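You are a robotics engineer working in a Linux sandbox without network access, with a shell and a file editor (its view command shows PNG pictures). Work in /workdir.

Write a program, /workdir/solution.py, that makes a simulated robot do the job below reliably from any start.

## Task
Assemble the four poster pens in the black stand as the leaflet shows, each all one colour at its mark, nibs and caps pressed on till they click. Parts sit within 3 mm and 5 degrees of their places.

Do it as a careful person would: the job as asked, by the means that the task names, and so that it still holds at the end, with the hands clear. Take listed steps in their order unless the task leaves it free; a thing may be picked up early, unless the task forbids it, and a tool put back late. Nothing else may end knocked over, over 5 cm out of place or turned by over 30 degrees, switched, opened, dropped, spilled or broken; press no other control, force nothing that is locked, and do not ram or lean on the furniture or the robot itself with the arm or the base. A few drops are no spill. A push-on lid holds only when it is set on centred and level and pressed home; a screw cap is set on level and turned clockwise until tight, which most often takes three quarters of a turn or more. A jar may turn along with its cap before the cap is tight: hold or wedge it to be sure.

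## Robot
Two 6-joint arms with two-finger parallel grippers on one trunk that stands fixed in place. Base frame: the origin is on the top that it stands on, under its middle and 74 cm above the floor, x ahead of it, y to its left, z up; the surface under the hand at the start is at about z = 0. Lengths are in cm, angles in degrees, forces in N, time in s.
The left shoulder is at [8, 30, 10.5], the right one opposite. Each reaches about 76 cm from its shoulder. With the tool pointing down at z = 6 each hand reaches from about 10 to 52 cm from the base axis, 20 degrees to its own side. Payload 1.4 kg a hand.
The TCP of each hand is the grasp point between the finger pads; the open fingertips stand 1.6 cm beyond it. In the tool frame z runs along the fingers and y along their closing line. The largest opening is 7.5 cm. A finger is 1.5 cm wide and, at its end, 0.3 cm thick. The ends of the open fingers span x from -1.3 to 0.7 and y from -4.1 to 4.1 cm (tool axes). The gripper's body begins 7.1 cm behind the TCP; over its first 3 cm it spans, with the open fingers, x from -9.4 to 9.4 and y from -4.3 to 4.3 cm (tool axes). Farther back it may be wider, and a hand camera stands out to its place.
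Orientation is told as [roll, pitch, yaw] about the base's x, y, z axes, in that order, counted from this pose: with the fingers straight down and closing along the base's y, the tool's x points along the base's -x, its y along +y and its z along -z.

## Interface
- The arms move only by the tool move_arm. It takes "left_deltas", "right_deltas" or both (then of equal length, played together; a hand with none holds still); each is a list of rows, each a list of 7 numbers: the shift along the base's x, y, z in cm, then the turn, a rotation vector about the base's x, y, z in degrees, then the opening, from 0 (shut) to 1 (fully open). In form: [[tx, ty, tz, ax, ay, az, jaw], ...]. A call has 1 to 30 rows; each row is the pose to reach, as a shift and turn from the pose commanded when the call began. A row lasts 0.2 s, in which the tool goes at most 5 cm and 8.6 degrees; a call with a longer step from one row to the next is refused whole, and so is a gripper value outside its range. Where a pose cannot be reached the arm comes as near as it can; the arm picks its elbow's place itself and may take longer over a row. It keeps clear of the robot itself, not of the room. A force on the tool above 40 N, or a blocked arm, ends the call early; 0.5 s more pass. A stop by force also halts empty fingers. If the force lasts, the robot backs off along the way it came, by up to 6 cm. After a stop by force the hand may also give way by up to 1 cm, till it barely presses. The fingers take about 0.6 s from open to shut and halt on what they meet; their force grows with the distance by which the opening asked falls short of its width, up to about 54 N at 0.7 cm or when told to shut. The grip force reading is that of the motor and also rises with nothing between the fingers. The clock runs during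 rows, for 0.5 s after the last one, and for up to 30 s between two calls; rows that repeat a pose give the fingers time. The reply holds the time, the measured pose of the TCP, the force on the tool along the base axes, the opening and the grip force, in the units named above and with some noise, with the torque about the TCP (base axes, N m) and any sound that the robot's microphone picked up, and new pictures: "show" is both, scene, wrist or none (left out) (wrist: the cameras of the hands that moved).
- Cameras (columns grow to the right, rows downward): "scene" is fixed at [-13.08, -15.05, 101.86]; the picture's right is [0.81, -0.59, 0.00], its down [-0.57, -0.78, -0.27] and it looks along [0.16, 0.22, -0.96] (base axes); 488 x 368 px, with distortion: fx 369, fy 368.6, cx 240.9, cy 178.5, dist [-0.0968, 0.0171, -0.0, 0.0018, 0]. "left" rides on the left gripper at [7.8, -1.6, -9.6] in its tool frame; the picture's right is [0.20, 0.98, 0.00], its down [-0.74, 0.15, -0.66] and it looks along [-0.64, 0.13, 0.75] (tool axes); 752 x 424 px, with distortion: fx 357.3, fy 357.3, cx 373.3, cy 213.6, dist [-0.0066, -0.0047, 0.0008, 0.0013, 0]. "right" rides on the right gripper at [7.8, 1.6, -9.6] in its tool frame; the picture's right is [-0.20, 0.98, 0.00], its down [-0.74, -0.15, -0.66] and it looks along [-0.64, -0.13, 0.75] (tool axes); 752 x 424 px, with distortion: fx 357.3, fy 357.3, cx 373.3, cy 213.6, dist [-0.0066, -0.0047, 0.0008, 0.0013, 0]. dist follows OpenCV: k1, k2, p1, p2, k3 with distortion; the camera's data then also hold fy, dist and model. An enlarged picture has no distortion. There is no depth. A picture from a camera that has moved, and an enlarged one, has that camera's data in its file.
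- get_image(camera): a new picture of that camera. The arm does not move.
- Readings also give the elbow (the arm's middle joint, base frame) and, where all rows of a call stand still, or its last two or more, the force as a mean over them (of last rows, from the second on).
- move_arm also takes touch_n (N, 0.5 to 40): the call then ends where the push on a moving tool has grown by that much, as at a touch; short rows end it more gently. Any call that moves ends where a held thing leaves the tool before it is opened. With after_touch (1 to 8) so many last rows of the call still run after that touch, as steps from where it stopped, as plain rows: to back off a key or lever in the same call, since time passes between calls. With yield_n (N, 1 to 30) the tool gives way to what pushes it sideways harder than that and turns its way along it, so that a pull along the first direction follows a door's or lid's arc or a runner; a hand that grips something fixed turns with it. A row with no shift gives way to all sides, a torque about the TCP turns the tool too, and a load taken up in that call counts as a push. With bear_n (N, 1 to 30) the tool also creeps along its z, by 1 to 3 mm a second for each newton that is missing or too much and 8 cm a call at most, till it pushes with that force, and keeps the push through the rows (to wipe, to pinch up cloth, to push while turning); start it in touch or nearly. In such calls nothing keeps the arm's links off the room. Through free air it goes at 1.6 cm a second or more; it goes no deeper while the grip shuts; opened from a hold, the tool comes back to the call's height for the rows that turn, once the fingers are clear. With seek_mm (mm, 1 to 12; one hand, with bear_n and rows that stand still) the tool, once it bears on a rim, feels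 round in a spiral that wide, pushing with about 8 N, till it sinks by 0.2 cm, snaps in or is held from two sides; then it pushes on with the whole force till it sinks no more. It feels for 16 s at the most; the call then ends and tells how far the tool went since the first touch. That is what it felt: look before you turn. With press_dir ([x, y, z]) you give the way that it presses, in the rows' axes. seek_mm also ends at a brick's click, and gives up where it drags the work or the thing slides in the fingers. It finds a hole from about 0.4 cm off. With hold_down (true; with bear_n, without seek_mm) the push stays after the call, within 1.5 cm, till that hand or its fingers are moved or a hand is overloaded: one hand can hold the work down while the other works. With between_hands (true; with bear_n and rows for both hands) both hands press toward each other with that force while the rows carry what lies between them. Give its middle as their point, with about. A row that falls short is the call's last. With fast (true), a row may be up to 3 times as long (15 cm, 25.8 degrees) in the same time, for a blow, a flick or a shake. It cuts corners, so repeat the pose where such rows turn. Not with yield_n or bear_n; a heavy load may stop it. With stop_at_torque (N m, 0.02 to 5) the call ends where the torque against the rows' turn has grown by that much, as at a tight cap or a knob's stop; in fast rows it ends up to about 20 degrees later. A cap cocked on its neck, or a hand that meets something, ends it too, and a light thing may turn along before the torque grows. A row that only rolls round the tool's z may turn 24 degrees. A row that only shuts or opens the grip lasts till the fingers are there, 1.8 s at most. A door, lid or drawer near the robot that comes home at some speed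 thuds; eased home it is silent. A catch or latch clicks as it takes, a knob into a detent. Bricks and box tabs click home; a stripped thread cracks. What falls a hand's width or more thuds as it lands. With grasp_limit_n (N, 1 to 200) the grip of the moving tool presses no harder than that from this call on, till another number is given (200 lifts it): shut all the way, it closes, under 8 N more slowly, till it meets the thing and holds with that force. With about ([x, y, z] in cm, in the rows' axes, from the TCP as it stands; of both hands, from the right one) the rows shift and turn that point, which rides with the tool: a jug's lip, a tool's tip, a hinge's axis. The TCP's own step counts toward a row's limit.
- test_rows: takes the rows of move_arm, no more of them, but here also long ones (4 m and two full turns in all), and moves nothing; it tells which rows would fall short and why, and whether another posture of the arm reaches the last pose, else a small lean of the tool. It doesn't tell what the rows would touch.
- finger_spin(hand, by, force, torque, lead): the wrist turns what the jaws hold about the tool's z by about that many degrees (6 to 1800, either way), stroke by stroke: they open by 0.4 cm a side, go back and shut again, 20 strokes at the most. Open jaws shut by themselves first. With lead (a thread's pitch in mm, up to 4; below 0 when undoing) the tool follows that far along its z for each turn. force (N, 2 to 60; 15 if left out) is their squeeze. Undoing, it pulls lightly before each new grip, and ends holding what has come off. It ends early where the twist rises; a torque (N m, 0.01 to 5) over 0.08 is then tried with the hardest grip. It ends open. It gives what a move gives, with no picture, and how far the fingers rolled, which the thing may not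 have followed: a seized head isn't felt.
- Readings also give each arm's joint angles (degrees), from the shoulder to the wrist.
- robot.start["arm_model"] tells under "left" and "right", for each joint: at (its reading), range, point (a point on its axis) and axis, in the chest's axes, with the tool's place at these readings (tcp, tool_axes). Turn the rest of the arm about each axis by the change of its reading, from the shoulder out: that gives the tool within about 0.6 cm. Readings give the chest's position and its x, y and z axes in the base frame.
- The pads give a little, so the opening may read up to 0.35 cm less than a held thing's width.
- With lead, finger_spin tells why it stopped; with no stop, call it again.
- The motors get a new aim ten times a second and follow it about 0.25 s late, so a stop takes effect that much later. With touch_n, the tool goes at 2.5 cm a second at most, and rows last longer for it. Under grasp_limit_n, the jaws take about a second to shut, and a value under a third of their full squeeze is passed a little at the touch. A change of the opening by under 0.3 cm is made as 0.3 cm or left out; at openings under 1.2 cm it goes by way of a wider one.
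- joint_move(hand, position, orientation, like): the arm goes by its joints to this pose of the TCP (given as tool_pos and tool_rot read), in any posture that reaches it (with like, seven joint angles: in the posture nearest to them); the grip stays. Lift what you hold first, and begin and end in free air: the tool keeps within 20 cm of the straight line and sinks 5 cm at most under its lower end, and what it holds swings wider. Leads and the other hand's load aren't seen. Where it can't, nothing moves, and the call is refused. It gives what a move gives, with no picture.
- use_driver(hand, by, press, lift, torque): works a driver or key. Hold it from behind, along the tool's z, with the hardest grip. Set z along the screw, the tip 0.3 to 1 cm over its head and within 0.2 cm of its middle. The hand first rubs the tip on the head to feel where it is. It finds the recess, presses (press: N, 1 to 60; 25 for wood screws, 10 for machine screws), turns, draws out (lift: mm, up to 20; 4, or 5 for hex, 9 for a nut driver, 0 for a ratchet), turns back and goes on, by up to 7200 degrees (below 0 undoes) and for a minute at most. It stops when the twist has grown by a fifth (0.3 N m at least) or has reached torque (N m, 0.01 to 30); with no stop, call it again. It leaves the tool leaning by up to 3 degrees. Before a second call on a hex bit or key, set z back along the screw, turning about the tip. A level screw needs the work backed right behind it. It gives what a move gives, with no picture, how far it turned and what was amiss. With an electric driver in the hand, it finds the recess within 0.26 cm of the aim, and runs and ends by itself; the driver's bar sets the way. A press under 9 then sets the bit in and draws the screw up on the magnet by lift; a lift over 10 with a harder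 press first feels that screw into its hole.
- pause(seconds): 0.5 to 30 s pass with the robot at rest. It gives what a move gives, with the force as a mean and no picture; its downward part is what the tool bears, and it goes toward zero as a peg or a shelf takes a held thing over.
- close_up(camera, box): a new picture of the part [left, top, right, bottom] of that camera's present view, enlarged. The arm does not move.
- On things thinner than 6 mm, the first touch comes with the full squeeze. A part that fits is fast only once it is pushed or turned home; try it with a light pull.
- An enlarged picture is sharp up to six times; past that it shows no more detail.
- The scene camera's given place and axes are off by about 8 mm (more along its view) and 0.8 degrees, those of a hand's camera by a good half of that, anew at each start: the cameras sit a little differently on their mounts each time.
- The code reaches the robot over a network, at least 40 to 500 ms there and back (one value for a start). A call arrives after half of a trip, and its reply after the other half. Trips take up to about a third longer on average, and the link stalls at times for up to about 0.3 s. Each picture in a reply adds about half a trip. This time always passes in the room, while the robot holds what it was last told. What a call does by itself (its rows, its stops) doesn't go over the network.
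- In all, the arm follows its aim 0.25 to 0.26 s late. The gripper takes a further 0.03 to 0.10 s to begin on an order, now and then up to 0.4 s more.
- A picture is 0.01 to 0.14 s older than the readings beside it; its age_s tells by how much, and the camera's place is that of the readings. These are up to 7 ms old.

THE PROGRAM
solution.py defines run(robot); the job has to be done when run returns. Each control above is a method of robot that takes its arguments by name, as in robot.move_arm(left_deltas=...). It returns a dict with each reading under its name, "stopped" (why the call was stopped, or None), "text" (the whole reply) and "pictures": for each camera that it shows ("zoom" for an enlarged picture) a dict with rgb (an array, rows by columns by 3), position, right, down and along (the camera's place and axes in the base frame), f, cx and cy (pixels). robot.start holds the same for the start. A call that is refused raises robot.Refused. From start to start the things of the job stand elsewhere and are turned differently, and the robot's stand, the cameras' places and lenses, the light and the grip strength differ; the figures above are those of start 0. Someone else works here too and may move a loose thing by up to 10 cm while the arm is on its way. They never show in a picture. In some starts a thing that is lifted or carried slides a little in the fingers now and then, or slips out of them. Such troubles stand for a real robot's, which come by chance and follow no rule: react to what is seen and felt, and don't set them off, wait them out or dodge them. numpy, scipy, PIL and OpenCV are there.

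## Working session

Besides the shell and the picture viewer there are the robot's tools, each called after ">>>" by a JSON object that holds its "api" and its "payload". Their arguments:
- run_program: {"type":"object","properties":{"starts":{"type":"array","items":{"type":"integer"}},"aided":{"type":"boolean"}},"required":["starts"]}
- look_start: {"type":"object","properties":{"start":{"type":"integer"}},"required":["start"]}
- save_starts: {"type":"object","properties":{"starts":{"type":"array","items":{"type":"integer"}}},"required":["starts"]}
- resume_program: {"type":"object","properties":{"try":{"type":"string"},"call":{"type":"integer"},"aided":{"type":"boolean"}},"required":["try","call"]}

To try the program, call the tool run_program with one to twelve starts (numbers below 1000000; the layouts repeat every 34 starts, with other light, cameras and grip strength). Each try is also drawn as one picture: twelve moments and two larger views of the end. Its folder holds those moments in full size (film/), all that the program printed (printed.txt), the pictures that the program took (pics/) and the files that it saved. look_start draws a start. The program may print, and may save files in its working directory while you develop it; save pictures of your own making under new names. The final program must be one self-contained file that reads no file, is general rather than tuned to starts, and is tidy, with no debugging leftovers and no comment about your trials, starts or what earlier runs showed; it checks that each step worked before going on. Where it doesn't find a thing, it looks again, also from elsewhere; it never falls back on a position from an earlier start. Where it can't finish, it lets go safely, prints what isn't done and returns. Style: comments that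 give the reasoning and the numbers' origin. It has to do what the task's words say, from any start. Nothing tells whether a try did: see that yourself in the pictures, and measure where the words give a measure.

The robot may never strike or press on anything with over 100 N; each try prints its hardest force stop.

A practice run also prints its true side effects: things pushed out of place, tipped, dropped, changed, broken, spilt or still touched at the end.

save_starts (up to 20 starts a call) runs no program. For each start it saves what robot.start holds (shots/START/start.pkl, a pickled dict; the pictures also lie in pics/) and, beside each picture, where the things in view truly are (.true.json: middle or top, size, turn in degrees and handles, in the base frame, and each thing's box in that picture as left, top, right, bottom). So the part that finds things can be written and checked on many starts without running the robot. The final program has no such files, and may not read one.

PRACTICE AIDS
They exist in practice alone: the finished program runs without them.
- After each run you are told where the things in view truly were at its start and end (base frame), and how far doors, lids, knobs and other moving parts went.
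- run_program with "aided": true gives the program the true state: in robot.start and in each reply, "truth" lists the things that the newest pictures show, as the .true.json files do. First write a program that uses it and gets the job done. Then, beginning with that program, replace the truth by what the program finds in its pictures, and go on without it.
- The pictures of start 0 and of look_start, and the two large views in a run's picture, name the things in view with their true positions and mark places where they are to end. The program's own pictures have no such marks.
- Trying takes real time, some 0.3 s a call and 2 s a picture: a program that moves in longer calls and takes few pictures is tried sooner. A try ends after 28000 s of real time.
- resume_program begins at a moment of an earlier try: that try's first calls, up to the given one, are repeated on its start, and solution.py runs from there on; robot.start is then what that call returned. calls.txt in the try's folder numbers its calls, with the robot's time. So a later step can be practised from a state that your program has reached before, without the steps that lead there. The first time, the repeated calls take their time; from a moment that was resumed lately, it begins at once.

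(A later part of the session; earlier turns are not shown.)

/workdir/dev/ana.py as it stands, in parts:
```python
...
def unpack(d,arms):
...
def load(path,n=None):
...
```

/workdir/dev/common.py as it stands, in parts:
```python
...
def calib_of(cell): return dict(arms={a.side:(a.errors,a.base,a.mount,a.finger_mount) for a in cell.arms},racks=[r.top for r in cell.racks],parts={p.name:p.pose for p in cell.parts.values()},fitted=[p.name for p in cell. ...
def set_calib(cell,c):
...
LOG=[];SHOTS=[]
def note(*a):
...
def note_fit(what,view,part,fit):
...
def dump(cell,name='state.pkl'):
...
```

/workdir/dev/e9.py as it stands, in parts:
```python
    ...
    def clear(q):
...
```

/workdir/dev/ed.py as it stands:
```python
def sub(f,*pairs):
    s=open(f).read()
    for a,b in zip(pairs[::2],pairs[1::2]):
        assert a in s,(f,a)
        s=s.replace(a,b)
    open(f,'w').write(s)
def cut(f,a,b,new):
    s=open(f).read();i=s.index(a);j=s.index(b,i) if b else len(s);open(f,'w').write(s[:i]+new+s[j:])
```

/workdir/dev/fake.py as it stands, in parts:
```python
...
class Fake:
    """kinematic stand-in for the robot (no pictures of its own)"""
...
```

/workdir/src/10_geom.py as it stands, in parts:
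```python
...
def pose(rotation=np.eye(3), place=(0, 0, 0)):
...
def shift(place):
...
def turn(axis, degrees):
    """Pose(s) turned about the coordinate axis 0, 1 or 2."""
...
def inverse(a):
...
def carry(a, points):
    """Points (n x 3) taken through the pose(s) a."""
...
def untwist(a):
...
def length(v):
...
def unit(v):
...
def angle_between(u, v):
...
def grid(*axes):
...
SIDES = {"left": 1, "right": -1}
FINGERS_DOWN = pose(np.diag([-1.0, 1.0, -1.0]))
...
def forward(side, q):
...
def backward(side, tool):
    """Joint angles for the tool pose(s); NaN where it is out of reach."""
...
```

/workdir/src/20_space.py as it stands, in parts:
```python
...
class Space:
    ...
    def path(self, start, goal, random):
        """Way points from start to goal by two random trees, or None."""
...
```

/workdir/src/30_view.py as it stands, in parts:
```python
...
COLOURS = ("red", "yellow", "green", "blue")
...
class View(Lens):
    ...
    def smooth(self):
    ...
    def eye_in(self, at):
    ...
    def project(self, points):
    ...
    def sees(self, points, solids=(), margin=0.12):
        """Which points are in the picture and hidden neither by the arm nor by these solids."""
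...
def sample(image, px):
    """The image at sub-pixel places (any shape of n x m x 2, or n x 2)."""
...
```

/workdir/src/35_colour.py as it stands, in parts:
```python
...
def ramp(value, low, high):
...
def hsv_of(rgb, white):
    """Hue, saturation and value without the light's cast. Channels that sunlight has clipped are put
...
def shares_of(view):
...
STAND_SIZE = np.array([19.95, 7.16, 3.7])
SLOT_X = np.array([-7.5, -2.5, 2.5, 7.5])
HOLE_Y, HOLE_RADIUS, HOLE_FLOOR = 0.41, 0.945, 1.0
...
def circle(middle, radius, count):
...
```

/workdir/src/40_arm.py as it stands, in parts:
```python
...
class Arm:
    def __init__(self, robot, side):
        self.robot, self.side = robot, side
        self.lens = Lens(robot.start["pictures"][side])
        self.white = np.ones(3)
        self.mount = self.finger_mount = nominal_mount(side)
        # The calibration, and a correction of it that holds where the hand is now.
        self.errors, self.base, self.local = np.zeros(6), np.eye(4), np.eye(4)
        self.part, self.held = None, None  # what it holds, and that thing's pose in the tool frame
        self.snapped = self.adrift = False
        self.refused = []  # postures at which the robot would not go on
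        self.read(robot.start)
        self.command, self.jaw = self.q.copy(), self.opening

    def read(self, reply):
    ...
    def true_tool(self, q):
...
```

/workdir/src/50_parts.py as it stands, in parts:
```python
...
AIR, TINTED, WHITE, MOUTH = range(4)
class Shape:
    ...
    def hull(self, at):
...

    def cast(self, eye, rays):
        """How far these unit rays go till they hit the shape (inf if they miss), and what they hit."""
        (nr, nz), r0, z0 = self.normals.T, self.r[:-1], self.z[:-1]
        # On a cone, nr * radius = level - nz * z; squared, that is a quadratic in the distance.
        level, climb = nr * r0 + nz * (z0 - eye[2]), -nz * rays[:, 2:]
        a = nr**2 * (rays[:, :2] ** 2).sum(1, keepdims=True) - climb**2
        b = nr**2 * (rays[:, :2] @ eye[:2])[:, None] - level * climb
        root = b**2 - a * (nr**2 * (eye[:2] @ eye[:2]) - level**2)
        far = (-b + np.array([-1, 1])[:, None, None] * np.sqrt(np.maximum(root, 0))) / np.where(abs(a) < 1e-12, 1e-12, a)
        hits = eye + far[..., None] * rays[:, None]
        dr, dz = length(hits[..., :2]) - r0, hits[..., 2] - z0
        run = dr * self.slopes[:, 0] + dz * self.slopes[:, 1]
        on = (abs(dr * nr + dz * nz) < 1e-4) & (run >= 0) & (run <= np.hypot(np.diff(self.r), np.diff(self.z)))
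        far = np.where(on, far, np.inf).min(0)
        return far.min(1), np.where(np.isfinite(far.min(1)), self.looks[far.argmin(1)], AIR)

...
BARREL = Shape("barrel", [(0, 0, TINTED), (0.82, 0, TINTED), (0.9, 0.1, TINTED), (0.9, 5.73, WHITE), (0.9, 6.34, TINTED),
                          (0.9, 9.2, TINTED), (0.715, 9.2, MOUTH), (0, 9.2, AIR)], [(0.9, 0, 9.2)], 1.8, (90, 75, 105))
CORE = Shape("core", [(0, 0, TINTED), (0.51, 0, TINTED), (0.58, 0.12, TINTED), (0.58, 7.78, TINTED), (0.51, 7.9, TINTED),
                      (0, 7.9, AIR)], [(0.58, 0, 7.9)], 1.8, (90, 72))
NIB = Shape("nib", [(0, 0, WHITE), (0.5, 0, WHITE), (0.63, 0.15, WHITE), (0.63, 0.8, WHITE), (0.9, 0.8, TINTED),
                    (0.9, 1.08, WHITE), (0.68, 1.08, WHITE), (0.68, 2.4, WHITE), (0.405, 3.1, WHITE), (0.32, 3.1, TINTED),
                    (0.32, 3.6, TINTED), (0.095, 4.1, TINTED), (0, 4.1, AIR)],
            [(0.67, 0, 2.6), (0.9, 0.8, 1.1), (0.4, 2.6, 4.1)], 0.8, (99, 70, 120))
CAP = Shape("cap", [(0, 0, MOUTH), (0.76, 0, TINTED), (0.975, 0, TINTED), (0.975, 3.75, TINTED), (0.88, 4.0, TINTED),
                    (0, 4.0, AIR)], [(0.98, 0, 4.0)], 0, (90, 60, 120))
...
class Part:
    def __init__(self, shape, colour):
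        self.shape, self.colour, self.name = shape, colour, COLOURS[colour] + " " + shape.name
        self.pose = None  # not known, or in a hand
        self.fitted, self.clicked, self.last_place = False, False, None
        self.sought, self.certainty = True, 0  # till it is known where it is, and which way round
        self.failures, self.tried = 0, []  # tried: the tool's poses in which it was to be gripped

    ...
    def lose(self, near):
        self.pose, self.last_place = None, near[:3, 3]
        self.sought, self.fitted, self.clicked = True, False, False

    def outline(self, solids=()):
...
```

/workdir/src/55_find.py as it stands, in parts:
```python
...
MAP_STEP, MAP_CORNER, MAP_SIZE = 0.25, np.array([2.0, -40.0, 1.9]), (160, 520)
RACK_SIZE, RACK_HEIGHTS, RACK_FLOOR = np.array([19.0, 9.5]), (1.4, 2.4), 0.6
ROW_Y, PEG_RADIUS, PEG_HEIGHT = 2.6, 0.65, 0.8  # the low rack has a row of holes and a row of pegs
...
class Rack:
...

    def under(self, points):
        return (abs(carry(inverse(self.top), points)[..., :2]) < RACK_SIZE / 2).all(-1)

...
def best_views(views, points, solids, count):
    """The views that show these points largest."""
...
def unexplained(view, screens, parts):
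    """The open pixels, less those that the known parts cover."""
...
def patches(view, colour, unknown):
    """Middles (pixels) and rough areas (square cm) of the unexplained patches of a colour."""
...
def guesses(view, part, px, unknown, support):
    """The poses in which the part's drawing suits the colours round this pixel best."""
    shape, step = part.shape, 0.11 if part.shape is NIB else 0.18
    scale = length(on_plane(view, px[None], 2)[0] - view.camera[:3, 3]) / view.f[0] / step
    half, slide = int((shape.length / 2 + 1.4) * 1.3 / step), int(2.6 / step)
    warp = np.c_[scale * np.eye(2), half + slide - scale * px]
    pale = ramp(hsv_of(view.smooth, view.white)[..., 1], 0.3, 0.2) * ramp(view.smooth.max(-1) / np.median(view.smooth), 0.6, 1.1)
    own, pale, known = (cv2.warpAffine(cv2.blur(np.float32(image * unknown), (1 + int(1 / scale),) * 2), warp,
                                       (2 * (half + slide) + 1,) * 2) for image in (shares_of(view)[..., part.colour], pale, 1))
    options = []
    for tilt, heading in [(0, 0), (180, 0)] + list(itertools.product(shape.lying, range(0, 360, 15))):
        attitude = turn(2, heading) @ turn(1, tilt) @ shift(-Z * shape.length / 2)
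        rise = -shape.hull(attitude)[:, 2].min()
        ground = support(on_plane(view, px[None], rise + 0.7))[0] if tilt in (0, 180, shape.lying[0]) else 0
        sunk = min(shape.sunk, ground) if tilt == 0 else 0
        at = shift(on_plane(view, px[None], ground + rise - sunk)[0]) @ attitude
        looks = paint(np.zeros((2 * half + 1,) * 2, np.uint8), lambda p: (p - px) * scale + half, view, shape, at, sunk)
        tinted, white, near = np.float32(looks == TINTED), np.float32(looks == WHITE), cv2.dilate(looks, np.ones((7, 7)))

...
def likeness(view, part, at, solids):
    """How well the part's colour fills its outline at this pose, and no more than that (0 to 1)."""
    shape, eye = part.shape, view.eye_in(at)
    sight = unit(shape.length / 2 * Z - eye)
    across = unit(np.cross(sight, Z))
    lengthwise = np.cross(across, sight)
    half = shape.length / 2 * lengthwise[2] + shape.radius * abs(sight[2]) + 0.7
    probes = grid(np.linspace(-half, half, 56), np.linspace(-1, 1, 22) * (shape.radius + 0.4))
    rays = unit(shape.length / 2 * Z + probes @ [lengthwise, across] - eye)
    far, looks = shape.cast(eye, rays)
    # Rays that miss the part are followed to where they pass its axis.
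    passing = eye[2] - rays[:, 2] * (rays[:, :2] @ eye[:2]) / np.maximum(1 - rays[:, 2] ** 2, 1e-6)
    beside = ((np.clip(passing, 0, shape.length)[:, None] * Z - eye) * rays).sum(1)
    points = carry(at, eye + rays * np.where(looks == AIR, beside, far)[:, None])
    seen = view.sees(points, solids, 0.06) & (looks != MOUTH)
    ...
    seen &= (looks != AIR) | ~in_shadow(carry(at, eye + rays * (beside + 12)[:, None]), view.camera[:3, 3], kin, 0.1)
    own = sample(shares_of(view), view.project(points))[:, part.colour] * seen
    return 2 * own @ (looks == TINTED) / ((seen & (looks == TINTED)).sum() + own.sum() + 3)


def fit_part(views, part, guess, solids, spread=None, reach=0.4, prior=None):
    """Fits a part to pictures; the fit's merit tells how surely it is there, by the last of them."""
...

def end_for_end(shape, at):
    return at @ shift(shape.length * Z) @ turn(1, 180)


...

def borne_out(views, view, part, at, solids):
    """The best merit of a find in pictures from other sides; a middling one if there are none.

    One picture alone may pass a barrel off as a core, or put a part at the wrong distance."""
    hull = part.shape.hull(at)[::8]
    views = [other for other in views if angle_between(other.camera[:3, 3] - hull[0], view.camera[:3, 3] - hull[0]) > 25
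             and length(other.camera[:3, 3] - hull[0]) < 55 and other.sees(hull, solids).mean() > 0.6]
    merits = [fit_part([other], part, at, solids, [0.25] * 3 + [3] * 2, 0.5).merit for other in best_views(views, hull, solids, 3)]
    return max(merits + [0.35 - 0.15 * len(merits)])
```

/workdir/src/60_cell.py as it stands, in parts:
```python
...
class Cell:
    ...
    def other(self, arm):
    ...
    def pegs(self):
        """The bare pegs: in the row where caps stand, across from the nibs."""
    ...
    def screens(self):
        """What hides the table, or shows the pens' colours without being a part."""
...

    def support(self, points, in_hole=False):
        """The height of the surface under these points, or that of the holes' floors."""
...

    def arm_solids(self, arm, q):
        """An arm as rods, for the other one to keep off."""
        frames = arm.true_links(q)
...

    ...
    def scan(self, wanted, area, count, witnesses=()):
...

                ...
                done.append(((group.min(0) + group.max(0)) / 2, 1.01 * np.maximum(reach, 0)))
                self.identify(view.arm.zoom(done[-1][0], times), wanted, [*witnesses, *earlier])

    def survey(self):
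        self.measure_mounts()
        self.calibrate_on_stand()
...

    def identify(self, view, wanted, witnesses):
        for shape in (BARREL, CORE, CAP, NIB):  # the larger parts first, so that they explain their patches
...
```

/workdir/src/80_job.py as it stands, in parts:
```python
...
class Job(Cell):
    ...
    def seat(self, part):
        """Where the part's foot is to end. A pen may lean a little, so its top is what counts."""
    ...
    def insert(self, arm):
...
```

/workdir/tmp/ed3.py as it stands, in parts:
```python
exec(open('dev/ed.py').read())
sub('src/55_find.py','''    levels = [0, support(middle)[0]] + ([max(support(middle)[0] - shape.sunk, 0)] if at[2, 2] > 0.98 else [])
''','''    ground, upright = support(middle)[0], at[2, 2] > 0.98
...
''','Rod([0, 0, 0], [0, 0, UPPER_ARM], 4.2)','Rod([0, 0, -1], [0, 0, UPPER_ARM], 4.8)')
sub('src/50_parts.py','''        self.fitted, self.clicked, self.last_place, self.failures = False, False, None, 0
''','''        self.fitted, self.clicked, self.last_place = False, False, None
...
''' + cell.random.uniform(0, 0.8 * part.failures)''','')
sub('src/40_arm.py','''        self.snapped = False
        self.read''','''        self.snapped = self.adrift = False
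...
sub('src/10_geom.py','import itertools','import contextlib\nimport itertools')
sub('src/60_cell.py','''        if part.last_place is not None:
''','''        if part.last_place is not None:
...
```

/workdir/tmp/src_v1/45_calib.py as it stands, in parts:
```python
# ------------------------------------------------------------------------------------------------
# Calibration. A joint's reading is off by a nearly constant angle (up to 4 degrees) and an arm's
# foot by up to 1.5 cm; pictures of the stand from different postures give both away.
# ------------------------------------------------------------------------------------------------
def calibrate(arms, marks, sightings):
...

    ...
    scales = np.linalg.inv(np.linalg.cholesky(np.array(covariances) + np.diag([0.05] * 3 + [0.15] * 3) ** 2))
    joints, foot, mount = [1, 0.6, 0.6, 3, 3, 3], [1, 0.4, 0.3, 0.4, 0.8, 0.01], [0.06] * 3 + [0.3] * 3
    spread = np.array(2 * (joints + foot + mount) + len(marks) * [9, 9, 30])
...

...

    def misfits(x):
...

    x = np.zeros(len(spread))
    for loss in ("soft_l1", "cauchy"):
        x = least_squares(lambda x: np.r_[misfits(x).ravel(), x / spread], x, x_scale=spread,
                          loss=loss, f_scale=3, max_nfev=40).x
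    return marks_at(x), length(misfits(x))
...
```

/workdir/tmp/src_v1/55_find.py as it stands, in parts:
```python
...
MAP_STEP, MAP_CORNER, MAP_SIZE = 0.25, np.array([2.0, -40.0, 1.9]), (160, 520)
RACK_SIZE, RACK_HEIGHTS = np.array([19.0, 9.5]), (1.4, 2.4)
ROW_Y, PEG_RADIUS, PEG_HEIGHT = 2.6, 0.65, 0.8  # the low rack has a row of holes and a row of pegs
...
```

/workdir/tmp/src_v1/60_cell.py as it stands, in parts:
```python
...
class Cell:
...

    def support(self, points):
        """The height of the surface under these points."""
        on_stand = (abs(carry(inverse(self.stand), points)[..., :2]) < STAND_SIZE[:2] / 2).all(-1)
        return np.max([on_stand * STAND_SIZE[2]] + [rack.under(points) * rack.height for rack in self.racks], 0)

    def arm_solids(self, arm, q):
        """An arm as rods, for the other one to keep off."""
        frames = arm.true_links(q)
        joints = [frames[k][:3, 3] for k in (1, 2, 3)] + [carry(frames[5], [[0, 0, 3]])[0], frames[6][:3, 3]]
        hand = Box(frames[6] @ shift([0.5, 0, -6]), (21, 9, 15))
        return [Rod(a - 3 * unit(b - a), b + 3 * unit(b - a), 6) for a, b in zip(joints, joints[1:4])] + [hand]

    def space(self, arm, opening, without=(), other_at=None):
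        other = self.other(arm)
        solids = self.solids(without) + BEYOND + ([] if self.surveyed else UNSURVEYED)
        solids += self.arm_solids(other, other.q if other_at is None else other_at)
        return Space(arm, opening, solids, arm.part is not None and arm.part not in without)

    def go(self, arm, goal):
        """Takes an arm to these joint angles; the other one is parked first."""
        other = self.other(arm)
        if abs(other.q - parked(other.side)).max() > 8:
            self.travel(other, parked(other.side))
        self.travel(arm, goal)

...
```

View /workdir/tmp/a.png

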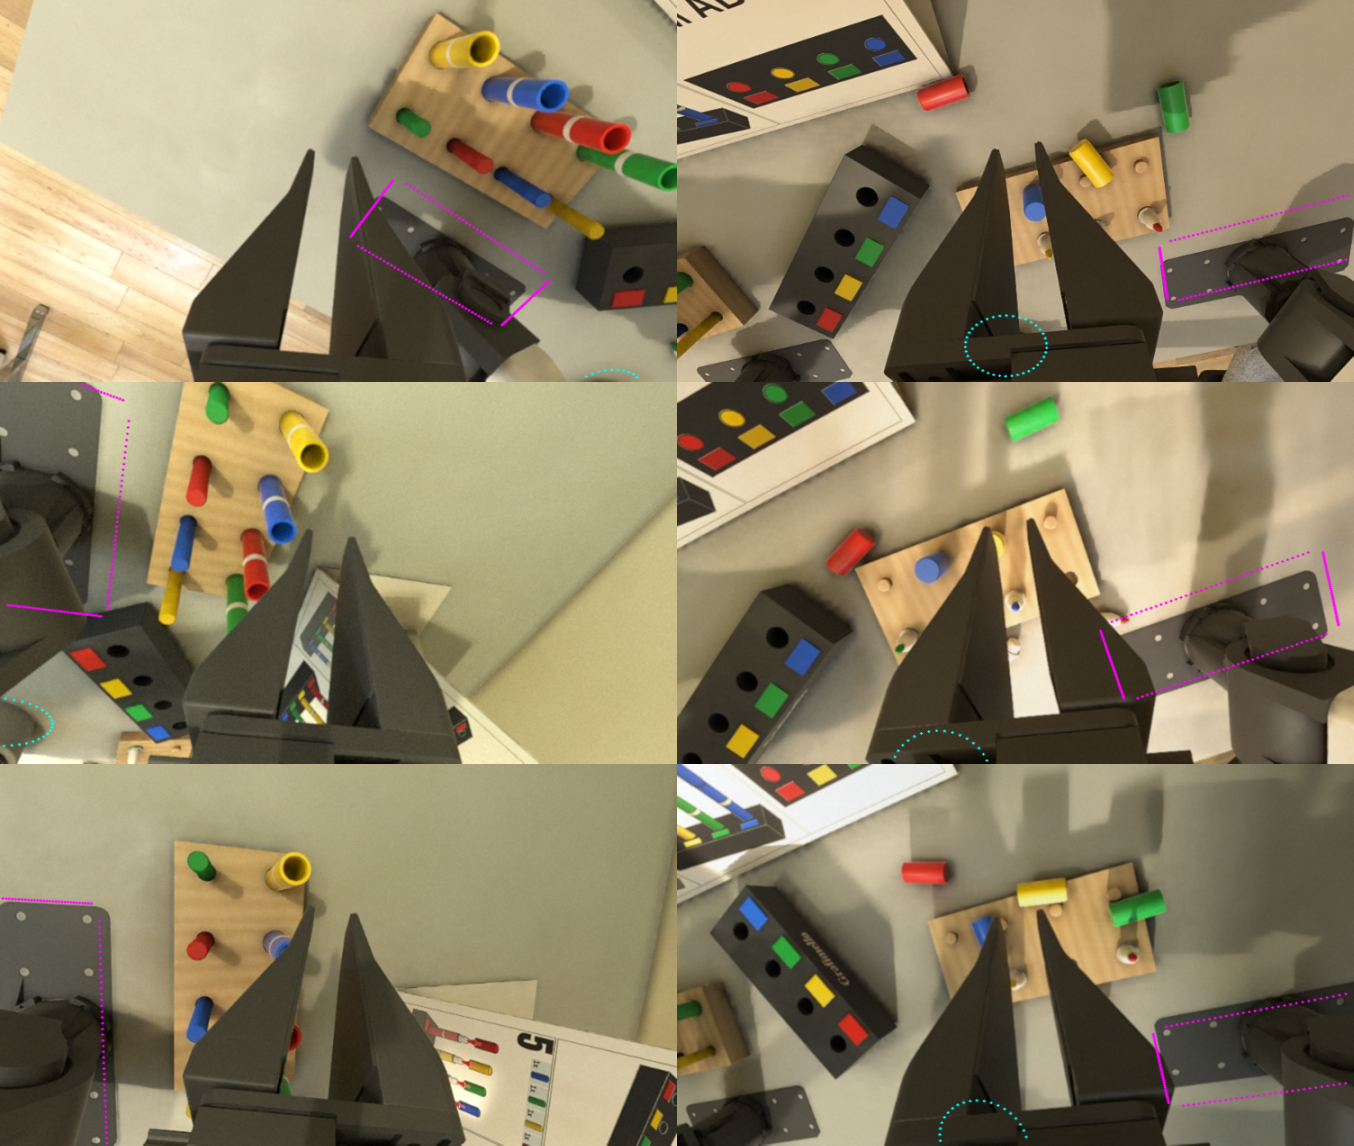

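```bash
cd /workdir && cat > dev/worlds.py <<'E'
exec(open('/workdir/dev/ana.py').read())
nm={'barrel':'pen barrel','core':'ink core','nib':'pen nib','cap':'pen cap'}
def paths():
    P={}
    for f in sorted(glob.glob('/workdir/runs/02[5-8]_*/state.pkl'))+sorted(glob.glob('/workdir/runs/029_*/state.pkl')): P[int(f.split('start')[1].split('/')[0])%34]=f
    return P
def offset(cell):
    return np.median([carry(p.pose,[p.shape.length/2*Z])[0]-cell.truth[COLOURS[p.colour]+' '+nm[p.shape.name]]['centre'] for p in cell.parts.values() if p.pose is not None and COLOURS[p.colour]+' '+nm[p.shape.name] in cell.truth],0)
def light(path):
    n=int(path.split('start')[1].split('/')[0])%34
    D=pickle.load(open(path,'rb'));cell=Job(fake.Fake(n));set_calib(cell,D['calib']);cell.truth={t['name']:t for t in fake.Fake(n).start['truth']};cell.surveyed=True
    return cell
E
python3 - <<'E'
exec(open('/workdir/dev/worlds.py').read())
G=grid([15,22,30,38,46],[0,10,20,30],[3,13]);E=[];B=[]
for n,f in sorted(paths().items()):
    cell=light(f);m=offset(cell)*[1,1,0]
    for a in cell.arms:
        q=backward(a.side,shift(G*[1,SIDES[a.side],1])@FINGERS_DOWN)
        E.append(((a.true_tool(q)-forward(a.side,q))[:,:3,3]-m)*[1,SIDES[a.side],1])
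        mid=shift([6,30*SIDES[a.side],10.5]);B.append(np.r_[a.errors,untwist(inverse(mid)@shift(-m)@a.base@mid)])
E=np.array(E);B=np.array(B)
for g,mu,s in zip(G,np.nanmean(E,0),np.nanstd(E,0)):
    if g[2]==3 or g[1]==30: print(g,mu,s)
print(B.mean(0),B.std(0));print(np.corrcoef(B[:,:11].T).round(1))
E
```

```text
[15.  0.  3.] [ 0.23  0.25 -0.24] [0.58 0.98 0.15]
[15. 10.  3.] [ 0.18  0.22 -0.14] [0.41 0.89 0.11]
[15. 20.  3.] [ 0.13  0.16 -0.05] [0.2  0.64 0.1 ]
[15. 30.  3.] [ 0.11  0.02 -0.01] [0.28 0.21 0.1 ]
[15. 30. 13.] [ 0.06  0.01 -0.01] [0.27 0.22 0.1 ]
[22.  0.  3.] [ 0.19  0.24 -0.17] [0.42 0.9  0.13]
[22. 10.  3.] [ 0.15  0.2  -0.07] [0.26 0.77 0.1 ]
[22. 20.  3.] [0.12 0.13 0.01] [0.18 0.5  0.09]
[22. 30.  3.] [0.1  0.03 0.04] [0.29 0.19 0.09]
[22. 30. 13.] [0.05 0.01 0.04] [0.27 0.19 0.1 ]
[30.  0.  3.] [ 0.17  0.22 -0.11] [0.31 0.81 0.12]
[30. 10.  3.] [ 0.14  0.18 -0.01] [0.19 0.66 0.1 ]
[30. 20.  3.] [0.11 0.12 0.05] [0.2  0.41 0.1 ]
[30. 30.  3.] [0.1  0.04 0.09] [0.29 0.17 0.1 ]
[30. 30. 13.] [0.05 0.02 0.08] [0.27 0.17 0.1 ]
[38.  0.  3.] [ 0.16  0.2  -0.06] [0.24 0.74 0.13]
[38. 10.  3.] [0.13 0.16 0.03] [0.16 0.58 0.11]
[38. 20.  3.] [0.1  0.11 0.09] [0.2  0.37 0.11]
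[38. 30.  3.] [0.1  0.05 0.12] [0.28 0.17 0.12]
[38. 30. 13.] [0.05 0.03 0.12] [0.27 0.17 0.11]
[46.  0.  3.] [nan nan nan] [nan nan nan]
[46. 10.  3.] [0.13 0.15 0.06] [0.16 0.53 0.13]
[46. 20.  3.] [0.11 0.11 0.12] [0.2  0.35 0.13]
[46. 30.  3.] [0.1  0.06 0.15] [0.27 0.18 0.13]
[46. 30. 13.] [0.07 0.04 0.15] [0.26 0.18 0.13]
[ 0.08  0.34  0.03  0.23 -0.18 -0.48  0.21 -0.07 -0.09 -0.   -0.81  0.  ] [0.39 0.34 0.36 2.42 1.41 2.36 0.92 0.33 0.17 0.19 0.31 0.  ]
[[ 1.   0.1  0.2 -0.1 -0.5 -0.1 -0.  -0.   0.1  0.4 -0.2]
 [ 0.1  1.  -0.2 -0.4 -0.   0.1 -0.3  0.   0.4 -0.  -0.8]
 [ 0.2 -0.2  1.   0.3 -0.1 -0.1  0.4  0.   0.1  0.2 -0.1]
 [-0.1 -0.4  0.3  1.   0.1  0.   1.  -0.1 -0.8 -0.1  0.2]
 [-0.5 -0.  -0.1  0.1  1.  -0.1  0.1 -0.7 -0.  -0.5  0.2]
 [-0.1  0.1 -0.1  0.  -0.1  1.   0.   0.6 -0.1 -0.  -0.1]
 [-0.  -0.3  0.4  1.   0.1  0.   1.  -0.2 -0.8 -0.1  0.1]
 [-0.   0.   0.  -0.1 -0.7  0.6 -0.2  1.   0.1  0.4 -0.1]
 [ 0.1  0.4  0.1 -0.8 -0.  -0.1 -0.8  0.1  1.   0.2 -0.2]
 [ 0.4 -0.   0.2 -0.1 -0.5 -0.  -0.1  0.4  0.2  1.  -0. ]
 [-0.2 -0.8 -0.1  0.2  0.2 -0.1  0.1 -0.1 -0.2 -0.   1. ]]<stdin>:10: RuntimeWarning: Mean of empty slice
numpy/lib/_nanfunctions_impl.py:2015: RuntimeWarning: Degrees of freedom <= 0 for slice.
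  var = nanvar(a, axis=axis, dtype=dtype, out=out, ddof=ddof,
```

```bash
cd /workdir && python3 - <<'E'
import sys; sys.path.insert(0,'dev')
from ed import *
sub('src/45_calib.py','''# Calibration. A joint's reading is off by a nearly constant angle (up to 4 degrees) and an arm's
# foot by up to 1.5 cm; pictures of the stand from different postures give both away.''',
'''# Calibration. A joint's reading is off by a nearly constant angle (at the wrist up to 10 degrees) and
# an arm's foot by some centimetres; pictures of the stand from different postures give both away.''',
'''[1, 0.6, 0.6, 3, 3, 3], [1, 0.4, 0.3, 0.4, 0.8, 0.01]''','''[0.6, 0.6, 0.5, 4, 3, 3], [2.5, 1, 0.5, 0.3, 0.8, 0.01]''',
'''    x = np.zeros(len(spread))
''','''    def residuals(x):
        # In the starting posture the errors cancel at the TCP to about 2 mm; that ties the room to the robot.
        sighted = misfits(x).ravel()
        tied = [(arm.true_tool(arm.home) - forward(arm.side, arm.home))[:3, 3] / [0.3, 0.2, 0.15] for arm in arms]
        return np.concatenate([sighted, x / spread, *tied])

    x = np.zeros(len(spread))
''','''        x = least_squares(lambda x: np.r_[misfits(x).ravel(), x / spread], x, x_scale=spread,
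                          loss=loss, f_scale=3, max_nfev=40).x''','''        x = least_squares(residuals, x, x_scale=spread, loss=loss, f_scale=3, max_nfev=40).x''')
sub('src/40_arm.py','''self.command, self.jaw = self.q.copy(), self.opening''','''self.home, self.command, self.jaw = self.q.copy(), self.q.copy(), self.opening''')
sub('src/50_parts.py','''        self.sought, self.certainty = True, 0  # till it is known where it is, and which way round
''','''        # It is sought till there is evidence enough for its place (score) and its way round (certainty).
        self.sought, self.score, self.certainty = True, 0, 0
''','''        self.sought, self.fitted, self.clicked = True, False, False
''','''        self.sought, self.score, self.fitted, self.clicked = True, 0, False, False

    def move_to(self, at):
        """A core's ends are alike; a cap that is found where it was keeps its way round."""
        stayed = self.pose is not None and length(self.shape.middle(at) - self.shape.middle(self.pose)) < 1.5
        self.certainty = self.certainty * stayed if self.shape is CAP else 1
        axis = Z if self.shape is CORE else self.pose[:3, 2] if self.shape is CAP and stayed else at[:3, 2]
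        self.pose = at if at[:3, 2] @ axis >= 0 else self.shape.end_for_end(at)

    def weigh(self, at, evidence):
        """Adds evidence that at is the right way round; gives the way that is now the likelier."""
        total = min(self.certainty, 1.5) + evidence
        self.certainty = abs(total)
        return at if total >= 0 else self.shape.end_for_end(at)
''','''    def cast(self, eye, rays):''','''    def middle(self, at):
        return carry(at, [self.length / 2 * Z])[0]

    def end_for_end(self, at):
        return at @ shift(self.length * Z) @ turn(1, 180)

    def cast(self, eye, rays):''')
cut('src/55_find.py','def end_for_end','def borne_out','''def way_round(view, part, at, solids):
    """The evidence (1 will do) that a cap lies as at has it, and not end for end (negative).

    Its outline is much the same from both ends. But its closed end is all of one shade, where a mouth
    has a rim; and the closed end lacks the quarter or so of the edges that a mouth would show."""
    if part.shape is not CAP or view.sees(CAP.hull(at), solids).mean() < 0.3:
        return 0
    sign = 1 if view.eye_in(at)[2] < CAP.length / 2 else -1
    mouth, closed = (fit_part([view], part, start, solids, reach=0.4) for start in (at, CAP.end_for_end(at))[::sign])
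    end = mouth.pose if mouth.found > closed.found else CAP.end_for_end(closed.pose)
    rings = np.array([carry(end, circle(0 * Z, radius, 48)[0]) for radius in (0.84, 0.62)])
    seen, eye = view.sees(rings, solids, 0.1).all(0), view.eye_in(end)
    evidence = np.clip((mouth.found - closed.found + 0.12) / 0.15, -1, 1)
    if seen.mean() > 0.55 and -unit(eye)[2] * view.f[0] / length(eye) > 11:  # the end is some pixels deep
        rim, inside = np.log(sample(view.smooth, view.project(rings[:, seen])).max(-1) + 10)
        evidence += np.clip((np.percentile(abs(rim - inside), 30) - 0.045) / 0.04, -1, 2)
        note("   contrast", np.percentile(abs(rim - inside), 30))
    else:
        evidence = min(evidence, 0)
    note("   flip", part.name, sign, mouth.found, closed.found, mouth.merit, closed.merit, evidence)
    return sign * evidence * ramp(max(mouth.merit, closed.merit), 0.5, 0.8)


''')
sub('src/55_find.py','''    own = sample(shares_of(view), view.project(points))[:, part.colour] * seen
''','''    own = sample(shares_of(view), view.project(points))[:, part.colour]
    own = np.where(looks == TINTED, ramp(own, 0, 0.6), ramp(own, 0.45, 1)) * seen  # glare gets the benefit of the doubt
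''','''    def under(self, points):''','''    def seats(self, shape):
        """Where the foot of such a part would be, in each of the holes or on each of the pegs."""
        if (shape in (NIB, CAP)) != (self.height == RACK_HEIGHTS[0]):
            return []
        return list(carry(self.top, grid(SLOT_X, [-ROW_Y, ROW_Y], [0])) - Z * shape.sunk)

    def under(self, points):''',
'''RACK_SIZE, RACK_HEIGHTS, RACK_FLOOR = np.array([19.0, 9.5]), (1.4, 2.4), 0.6''','''RACK_SIZE, RACK_HEIGHTS = np.array([19.0, 9.5]), (1.4, 2.4)''')
cut('src/60_cell.py','    def support','    def arm_solids','''    def support(self, points):
        """The height of the surface under these points."""
        on_stand = (abs(carry(inverse(self.stand), points)[..., :2]) < STAND_SIZE[:2] / 2).all(-1)
        return np.max([on_stand * STAND_SIZE[2]] + [rack.under(points) * rack.height for rack in self.racks], 0)

    def seats(self, part):
        """The poses in which the part would stand in a rack or in the stand."""
        feet = [foot for rack in self.racks for foot in rack.seats(part.shape)]
        feet += list(carry(self.stand, grid(SLOT_X, [HOLE_Y], [HOLE_FLOOR]))) * (part.shape is BARREL)
        return [shift(foot) for foot in feet]

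    def rested(self, view, part, at):
        """The pose slid along the line of sight till the part rests, since its size tells its distance
        less well; None if nothing is there to rest on."""
        shape, middle, lowest = part.shape, part.shape.middle(at), part.shape.hull(at)[:, 2].min()
        holes = [seat[2, 3] for seat in self.seats(part) if at[2, 2] > 0.98 and length(seat[:2, 3] - at[:2, 3]) < 1.2]
        gap = min((lowest - level for level in holes or [self.support(middle[None])[0], 0]), key=abs)
        sight = middle - view.camera[:3, 3]
        at = shift(-sight * gap / min(sight[2], -0.4 * length(sight))) @ at
        axis = carry(at, shape.z[:, None] * Z)
        buried = not holes and (self.support(axis) - axis[:, 2]).max() > 0.6
        return None if abs(gap) > 1.2 or buried else at

''')
cut('src/60_cell.py','    def identify',None,'''    def finds(self, view, part, unknown, solids):
        """The part's best fits anywhere in a picture, each with the pose in which it would rest."""
        starts = [at for at in self.seats(part) if likeness(view, part, at, solids) > 0.35]
        for px, area in patches(view, part.colour, unknown):
            if (area < 2.2) if part.shape is NIB else (area > 1.2):
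                starts += guesses(view, part, px, unknown, self.support)
        fits = sorted((fit_part([view], part, at, solids) for at in starts), key=lambda fit: -fit.merit)
        rests = [(fit, self.rested(view, part, fit.pose)) for fit in fits if fit.merit > 0.3]
        return [(fit, at) for fit, at in rests if at is not None][:3]

    def identify(self, view, wanted, witnesses):
        for shape in (BARREL, CORE, CAP, NIB):  # the larger parts first, so that they explain their patches
            missing = [part for part in wanted if part.shape is shape and part.sought]
            unknown = unexplained(view, self.screens(), self.parts.values()) if missing else None
            for part in missing:
                solids = self.solids([other for other in self.parts.values() if other.sought])
                for fit, at in self.finds(view, part, unknown, solids):
                    at = next((seat for seat in self.seats(part) if at[2, 2] > 0.98 and length(seat[:3, 3] - at[:3, 3]) < 1.2), at)
                    score = fit.merit + borne_out(witnesses, view, part, at, solids)
                    note_fit("seen", view, part, fit)
                    note("   score", score)
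                    # For false finds the two merits add up to 1.1 at the most, for true ones mostly to over 1.4.
                    if score > max(part.score, 1.05):
                        part.score = score
                        part.move_to(at)
                if part.pose is not None:
                    part.pose = part.weigh(part.pose, way_round(view, part, part.pose, solids))
                    part.sought = part.score < 1.35 or part.certainty < 1
''')
sub('src/60_cell.py','''[*witnesses, *earlier])
''','''[*witnesses, *earlier])
        for part in wanted:
            part.sought &= part.pose is None
''')
E
cat > tmp/id.py <<'E'
exec(open('/workdir/dev/worlds.py').read())
P=paths()
for n in map(int,sys.argv[1:]):
    cell,D=load(P[n]);m=offset(cell);arms={a.side:a for a in cell.arms};t=time.process_time();LOG.clear()
    for p in cell.parts.values(): p.pose=None;p.sought=True
    for d,local,fits in D['shots']:
        cell.identify(unpack(d,arms),list(cell.parts.values()),cell.views)
    msg=[]
    for p in cell.parts.values():
        tr=cell.truth.get(COLOURS[p.colour]+' '+nm[p.shape.name])
        if p.pose is None: msg.append('MISSING '+p.name);continue
        if p.sought: msg.append('sought %s %.2f %.1f'%(p.name,p.score,p.certainty))
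        if tr:
            e=p.shape.middle(p.pose)-tr['centre']-m;dt=angle_between(p.pose[:3,2],Z)-tr['tilt']
            if length(e)>.9 or abs(dt)>8: msg.append('BAD %s %s %d %.2f'%(p.name,e.round(1),dt,p.score))
    print(n,'%ds'%(time.process_time()-t),msg,flush=True)
    open('/workdir/tmp/id%d.txt'%n,'w').write('\n'.join(LOG))
    pickle.dump(dict(calib=calib_of(cell),offset=m),open('/workdir/tmp/world%d.pkl'%n,'wb'))
E
(python3 tmp/id.py 21 22 23 0 1 2 3 5 6 8 9 10 11 12 13 > tmp/o1.txt 2>&1 &) ; python3 tmp/id.py 29 32 33 14 15 16 18 19 20 24 26 27 28 30 31; sleep 20; cat tmp/o1.txt
```

```text
29 33s ['BAD red core [0.  0.  1.7] 0 1.53', 'sought yellow core 1.32 1.0', 'sought green core 1.18 1.0', 'BAD blue core [-0.   0.3  1.7] 0 1.38', 'sought blue cap 1.93 0.2']
32 59s ['sought red core 1.34 1.0', 'BAD red core [ 0.2 -0.1  1.8] 0 1.34', 'sought green core 1.31 1.0', 'sought blue core 1.13 1.0', 'MISSING yellow nib', 'sought green nib 1.35 1.0']
33 48s ['BAD red core [ 0.9  3.1 -1.6] 89 1.36', 'sought yellow core 1.32 1.0', 'BAD green core [0.1 0.  1.8] 0 1.48', 'BAD blue core [ 0.1 -0.1  1.8] 0 1.56', 'sought red cap 1.95 1.0']
14 31s ['BAD red core [0.  0.2 1.8] 0 1.52', 'sought yellow core 1.32 1.0', 'BAD yellow core [ 0.1 -0.2  1.8] 0 1.32', 'sought green core 1.32 1.0', 'BAD blue core [-0.   0.2  1.8] 0 1.50']
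15 53s ['BAD red core [-0.1  0.   1.7] 0 1.43', 'sought green core 1.24 1.0', 'BAD blue core [0.2 0.1 1.8] 0 1.47']
16 55s ['sought red core 1.31 1.0', 'sought yellow core 1.30 1.0', 'sought green core 1.34 1.0', 'MISSING blue core', 'sought yellow cap 1.87 0.6']
18 49s ['sought red core 1.30 1.0', 'sought yellow core 1.24 1.0', 'BAD green core [ 0.1 -0.2  1.8] 0 1.62', 'BAD blue core [-1.2  0.2  1.8] 0 1.46', 'sought red cap 1.99 0.6', 'sought yellow cap 1.95 0.8', 'sought blue cap 1.98 0.8']
19 46s ['sought red core 1.27 1.0', 'sought yellow core 1.27 1.0', 'sought green core 1.15 1.0', 'BAD blue core [-0.2 -0.   1.7] 0 1.52', 'sought green nib 1.23 1.0', 'sought red cap 1.93 0.1']
20 51s ['sought red core 1.32 1.0', 'sought yellow core 1.32 1.0', 'sought green core 1.30 1.0', 'sought blue core 1.34 1.0', 'BAD blue core [ 0.1 -0.1  1.8] 0 1.34', 'sought red cap 1.95 0.4']
24 53s ['sought red core 1.33 1.0', 'sought yellow core 1.33 1.0', 'sought green core 1.28 1.0', 'sought blue core 1.31 1.0']
26 35s ['BAD red core [-0.3  0.   1.7] 0 1.54', 'sought green core 1.30 1.0', 'BAD blue core [-0.2  0.1  1.8] 0 1.42']
27 33s ['sought red core 1.29 1.0', 'sought yellow core 1.34 1.0', 'sought green core 1.29 1.0', 'BAD blue core [-0.2  0.1  1.7] 0 1.49']
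Still running in the background as job /tmp/bash_jobs.1000/46138d096490 (pid 17386).
```

```bash
cd /workdir && kill -- -$(cat /tmp/bash_jobs.1000/46138d096490/pid); pkill -f tmp/id.py; python3 - <<'E'
import sys; sys.path.insert(0,'dev')
from ed import *
sub('src/55_find.py','''in [(0, 0), (180, 0)] + list(''','''in [(0, 0)] + [(180, 0)] * (shape is not CORE) + list(''',
'''    hull = part.shape.hull(at)[::8]
    views = [other for other in views if angle_between(other.camera[:3, 3] - hull[0], view.camera[:3, 3] - hull[0]) > 25
             and length(other.camera[:3, 3] - hull[0]) < 55 and other.sees(hull, solids).mean() > 0.6]
    merits = [fit_part([other], part, at, solids, [0.25] * 3 + [3] * 2, 0.5).merit for other in best_views(views, hull, solids, 3)]''',
'''    axis = carry(at, np.linspace(part.shape.length, part.shape.sunk, 10)[:, None] * Z)
    views = [other for other in views if angle_between(other.camera[:3, 3] - axis[0], view.camera[:3, 3] - axis[0]) > 25
             and length(other.camera[:3, 3] - axis[0]) < 55 and other.sees(axis, solids).mean() > 0.6]
    merits = [fit_part([other], part, at, solids, [0.25] * 3 + [3] * 2, 0.5).merit for other in best_views(views, axis, solids, 3)]''')
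E
(python3 tmp/id.py 21 22 23 0 1 2 3 5 6 8 9 10 11 12 13 > tmp/o1.txt 2>&1 &) ; timeout 560 python3 tmp/id.py 29 32 33 14 15 16 18 19 20 24 26 27 28 30 31; cat tmp/o1.txt; grep -A1 "yellow nib" tmp/id32.txt
```

```text
29 39s ['sought blue cap 1.93 0.2']
32 61s ['MISSING yellow nib']
33 51s ['MISSING red core', 'sought red cap 1.97 1.0']
14 32s []
15 59s []
16 57s ['sought yellow cap 1.87 0.6']
18 53s ['sought green barrel 1.23 1.0', 'sought red cap 1.99 0.6', 'sought yellow cap 1.95 0.8', 'sought blue cap 1.98 0.8']
19 49s ['sought green nib 1.23 1.0', 'sought red cap 1.93 0.1']
20 45s ['sought red cap 1.95 0.4']
24 56s []
21 31s []
22 43s ['sought red cap 1.88 0.5', 'sought green cap 1.83 0.2']
23 60s ['BAD red cap [ 1.1  0.1 -1.2] 3 1.92', 'sought blue cap 1.91 1.0']
0 54s ['MISSING red barrel', 'MISSING green barrel', 'MISSING blue barrel', 'MISSING red core', 'MISSING yellow core', 'MISSING blue core', 'sought red cap 1.92 0.8']
1 41s []
2 71s ['sought blue cap 1.94 0.7']
3 36s ['sought green barrel 1.26 1.0', 'sought red cap 1.09 1.0', 'sought green cap 1.89 0.7']
5 37s ['sought yellow barrel 1.34 1.0', 'sought yellow cap 1.92 0.7']
6 46s []
8 47s ['sought red cap 1.98 0.2']
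seen #15 yellow nib m0.42 f0.72 n152 [ 10.97 -12.29   0.87] tilt 98.2
   score 0.65
seen #15 yellow nib m0.41 f0.70 n154 [ 10.92 -12.32   0.79] tilt 97.8
   score 0.63
seen #15 yellow nib m0.41 f0.68 n155 [ 11.02 -12.25   0.96] tilt 98.5
   score 0.63
--
seen #23 yellow nib m0.34 f0.72 n185 [ 10.93 -12.16   1.1 ] tilt 98.1
   score 0.66
seen #23 yellow nib m0.34 f0.72 n185 [ 10.93 -12.16   1.1 ] tilt 98.1
   score 0.65
```

```bash
cd /workdir && pkill -f tmp/id.py; cat > tmp/t1.py <<'E'
exec(open('/workdir/dev/worlds.py').read())
P=paths()
cell,D=load(P[0]);print([(r.top[:3,3],r.height,r.top[:2,0]) for r in cell.racks]);print([(p.name,p.pose[:3,3]) for p in cell.parts.values() if p.shape in (BARREL,CORE)]);print(np.array([s[:3,3] for s in cell.seats(cell.parts[CORE,0])]))
cell,D=load(P[32]);arms={a.side:a for a in cell.arms};out=[]
for k in (6,15):
    d,local,fits=D['shots'][k];v=unpack(d,arms);at=v.camera@[f for f in fits if f[1]=='yellow nib'][0][2];c=v.project(NIB.middle(at)).astype(int)
    sl=np.s_[max(c[1]-110,0):max(c[1]-110,0)+220,c[0]-110:c[0]+110]
    out+=[cv2.resize(x,(440,440)) for x in (bgr(v)[sl],cv2.cvtColor(np.uint8(255*shares_of(v)[sl][...,1]),cv2.COLOR_GRAY2BGR))];print(v.white)
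    for z in (.9,3.4,3.8): u=v.project(carry(at,[z*Z]))[0].astype(int);print(v.rgb[u[1],u[0]],hsv_of(v.smooth[u[1],u[0]][None],v.white))
cv2.imwrite('tmp/a.png',np.hstack(out))
E
python3 tmp/t1.py
```

```text
[(array([ 19.18, -11.36,   1.4 ]), 1.4, array([-0.01, -1.  ])), (array([20.09, 32.76,  2.4 ]), 2.4, array([ 0.11, -0.99]))]
[('red barrel', array([22.76, 33.94,  0.61])), ('yellow barrel', array([21.82, 43.91,  0.01])), ('green barrel', array([23.62, 29.37,  0.61])), ('blue barrel', array([22.23, 37.55,  0.72])), ('red core', array([17.05, 38.29,  0.61])), ('yellow core', array([18.23, 28.49,  0.6 ])), ('green core', array([15.96, 43.63,  0.  ])), ('blue core', array([17.69, 33.43,  2.41]))]
[[16.69 39.93  0.6 ]
 [21.86 40.5   0.6 ]
 [17.23 34.96  0.6 ]
 [22.4  35.53  0.6 ]
 [17.77 29.99  0.6 ]
 [22.94 30.56  0.6 ]
 [18.32 25.02  0.6 ]
 [23.49 25.59  0.6 ]]
[1.   0.91 0.72]
[216 189 131] [[44.92  0.2   0.83]]
[241 203  62] [[53.2   0.64  0.95]]
[239 194  55] [[50.82  0.68  0.93]]
[1.   0.92 0.73]
[239 231 158] [[84.28  0.13  0.99]]
[241 233 149] [[74.94  0.21  0.99]]
[239 232 157] [[81.18  0.15  0.99]]
```

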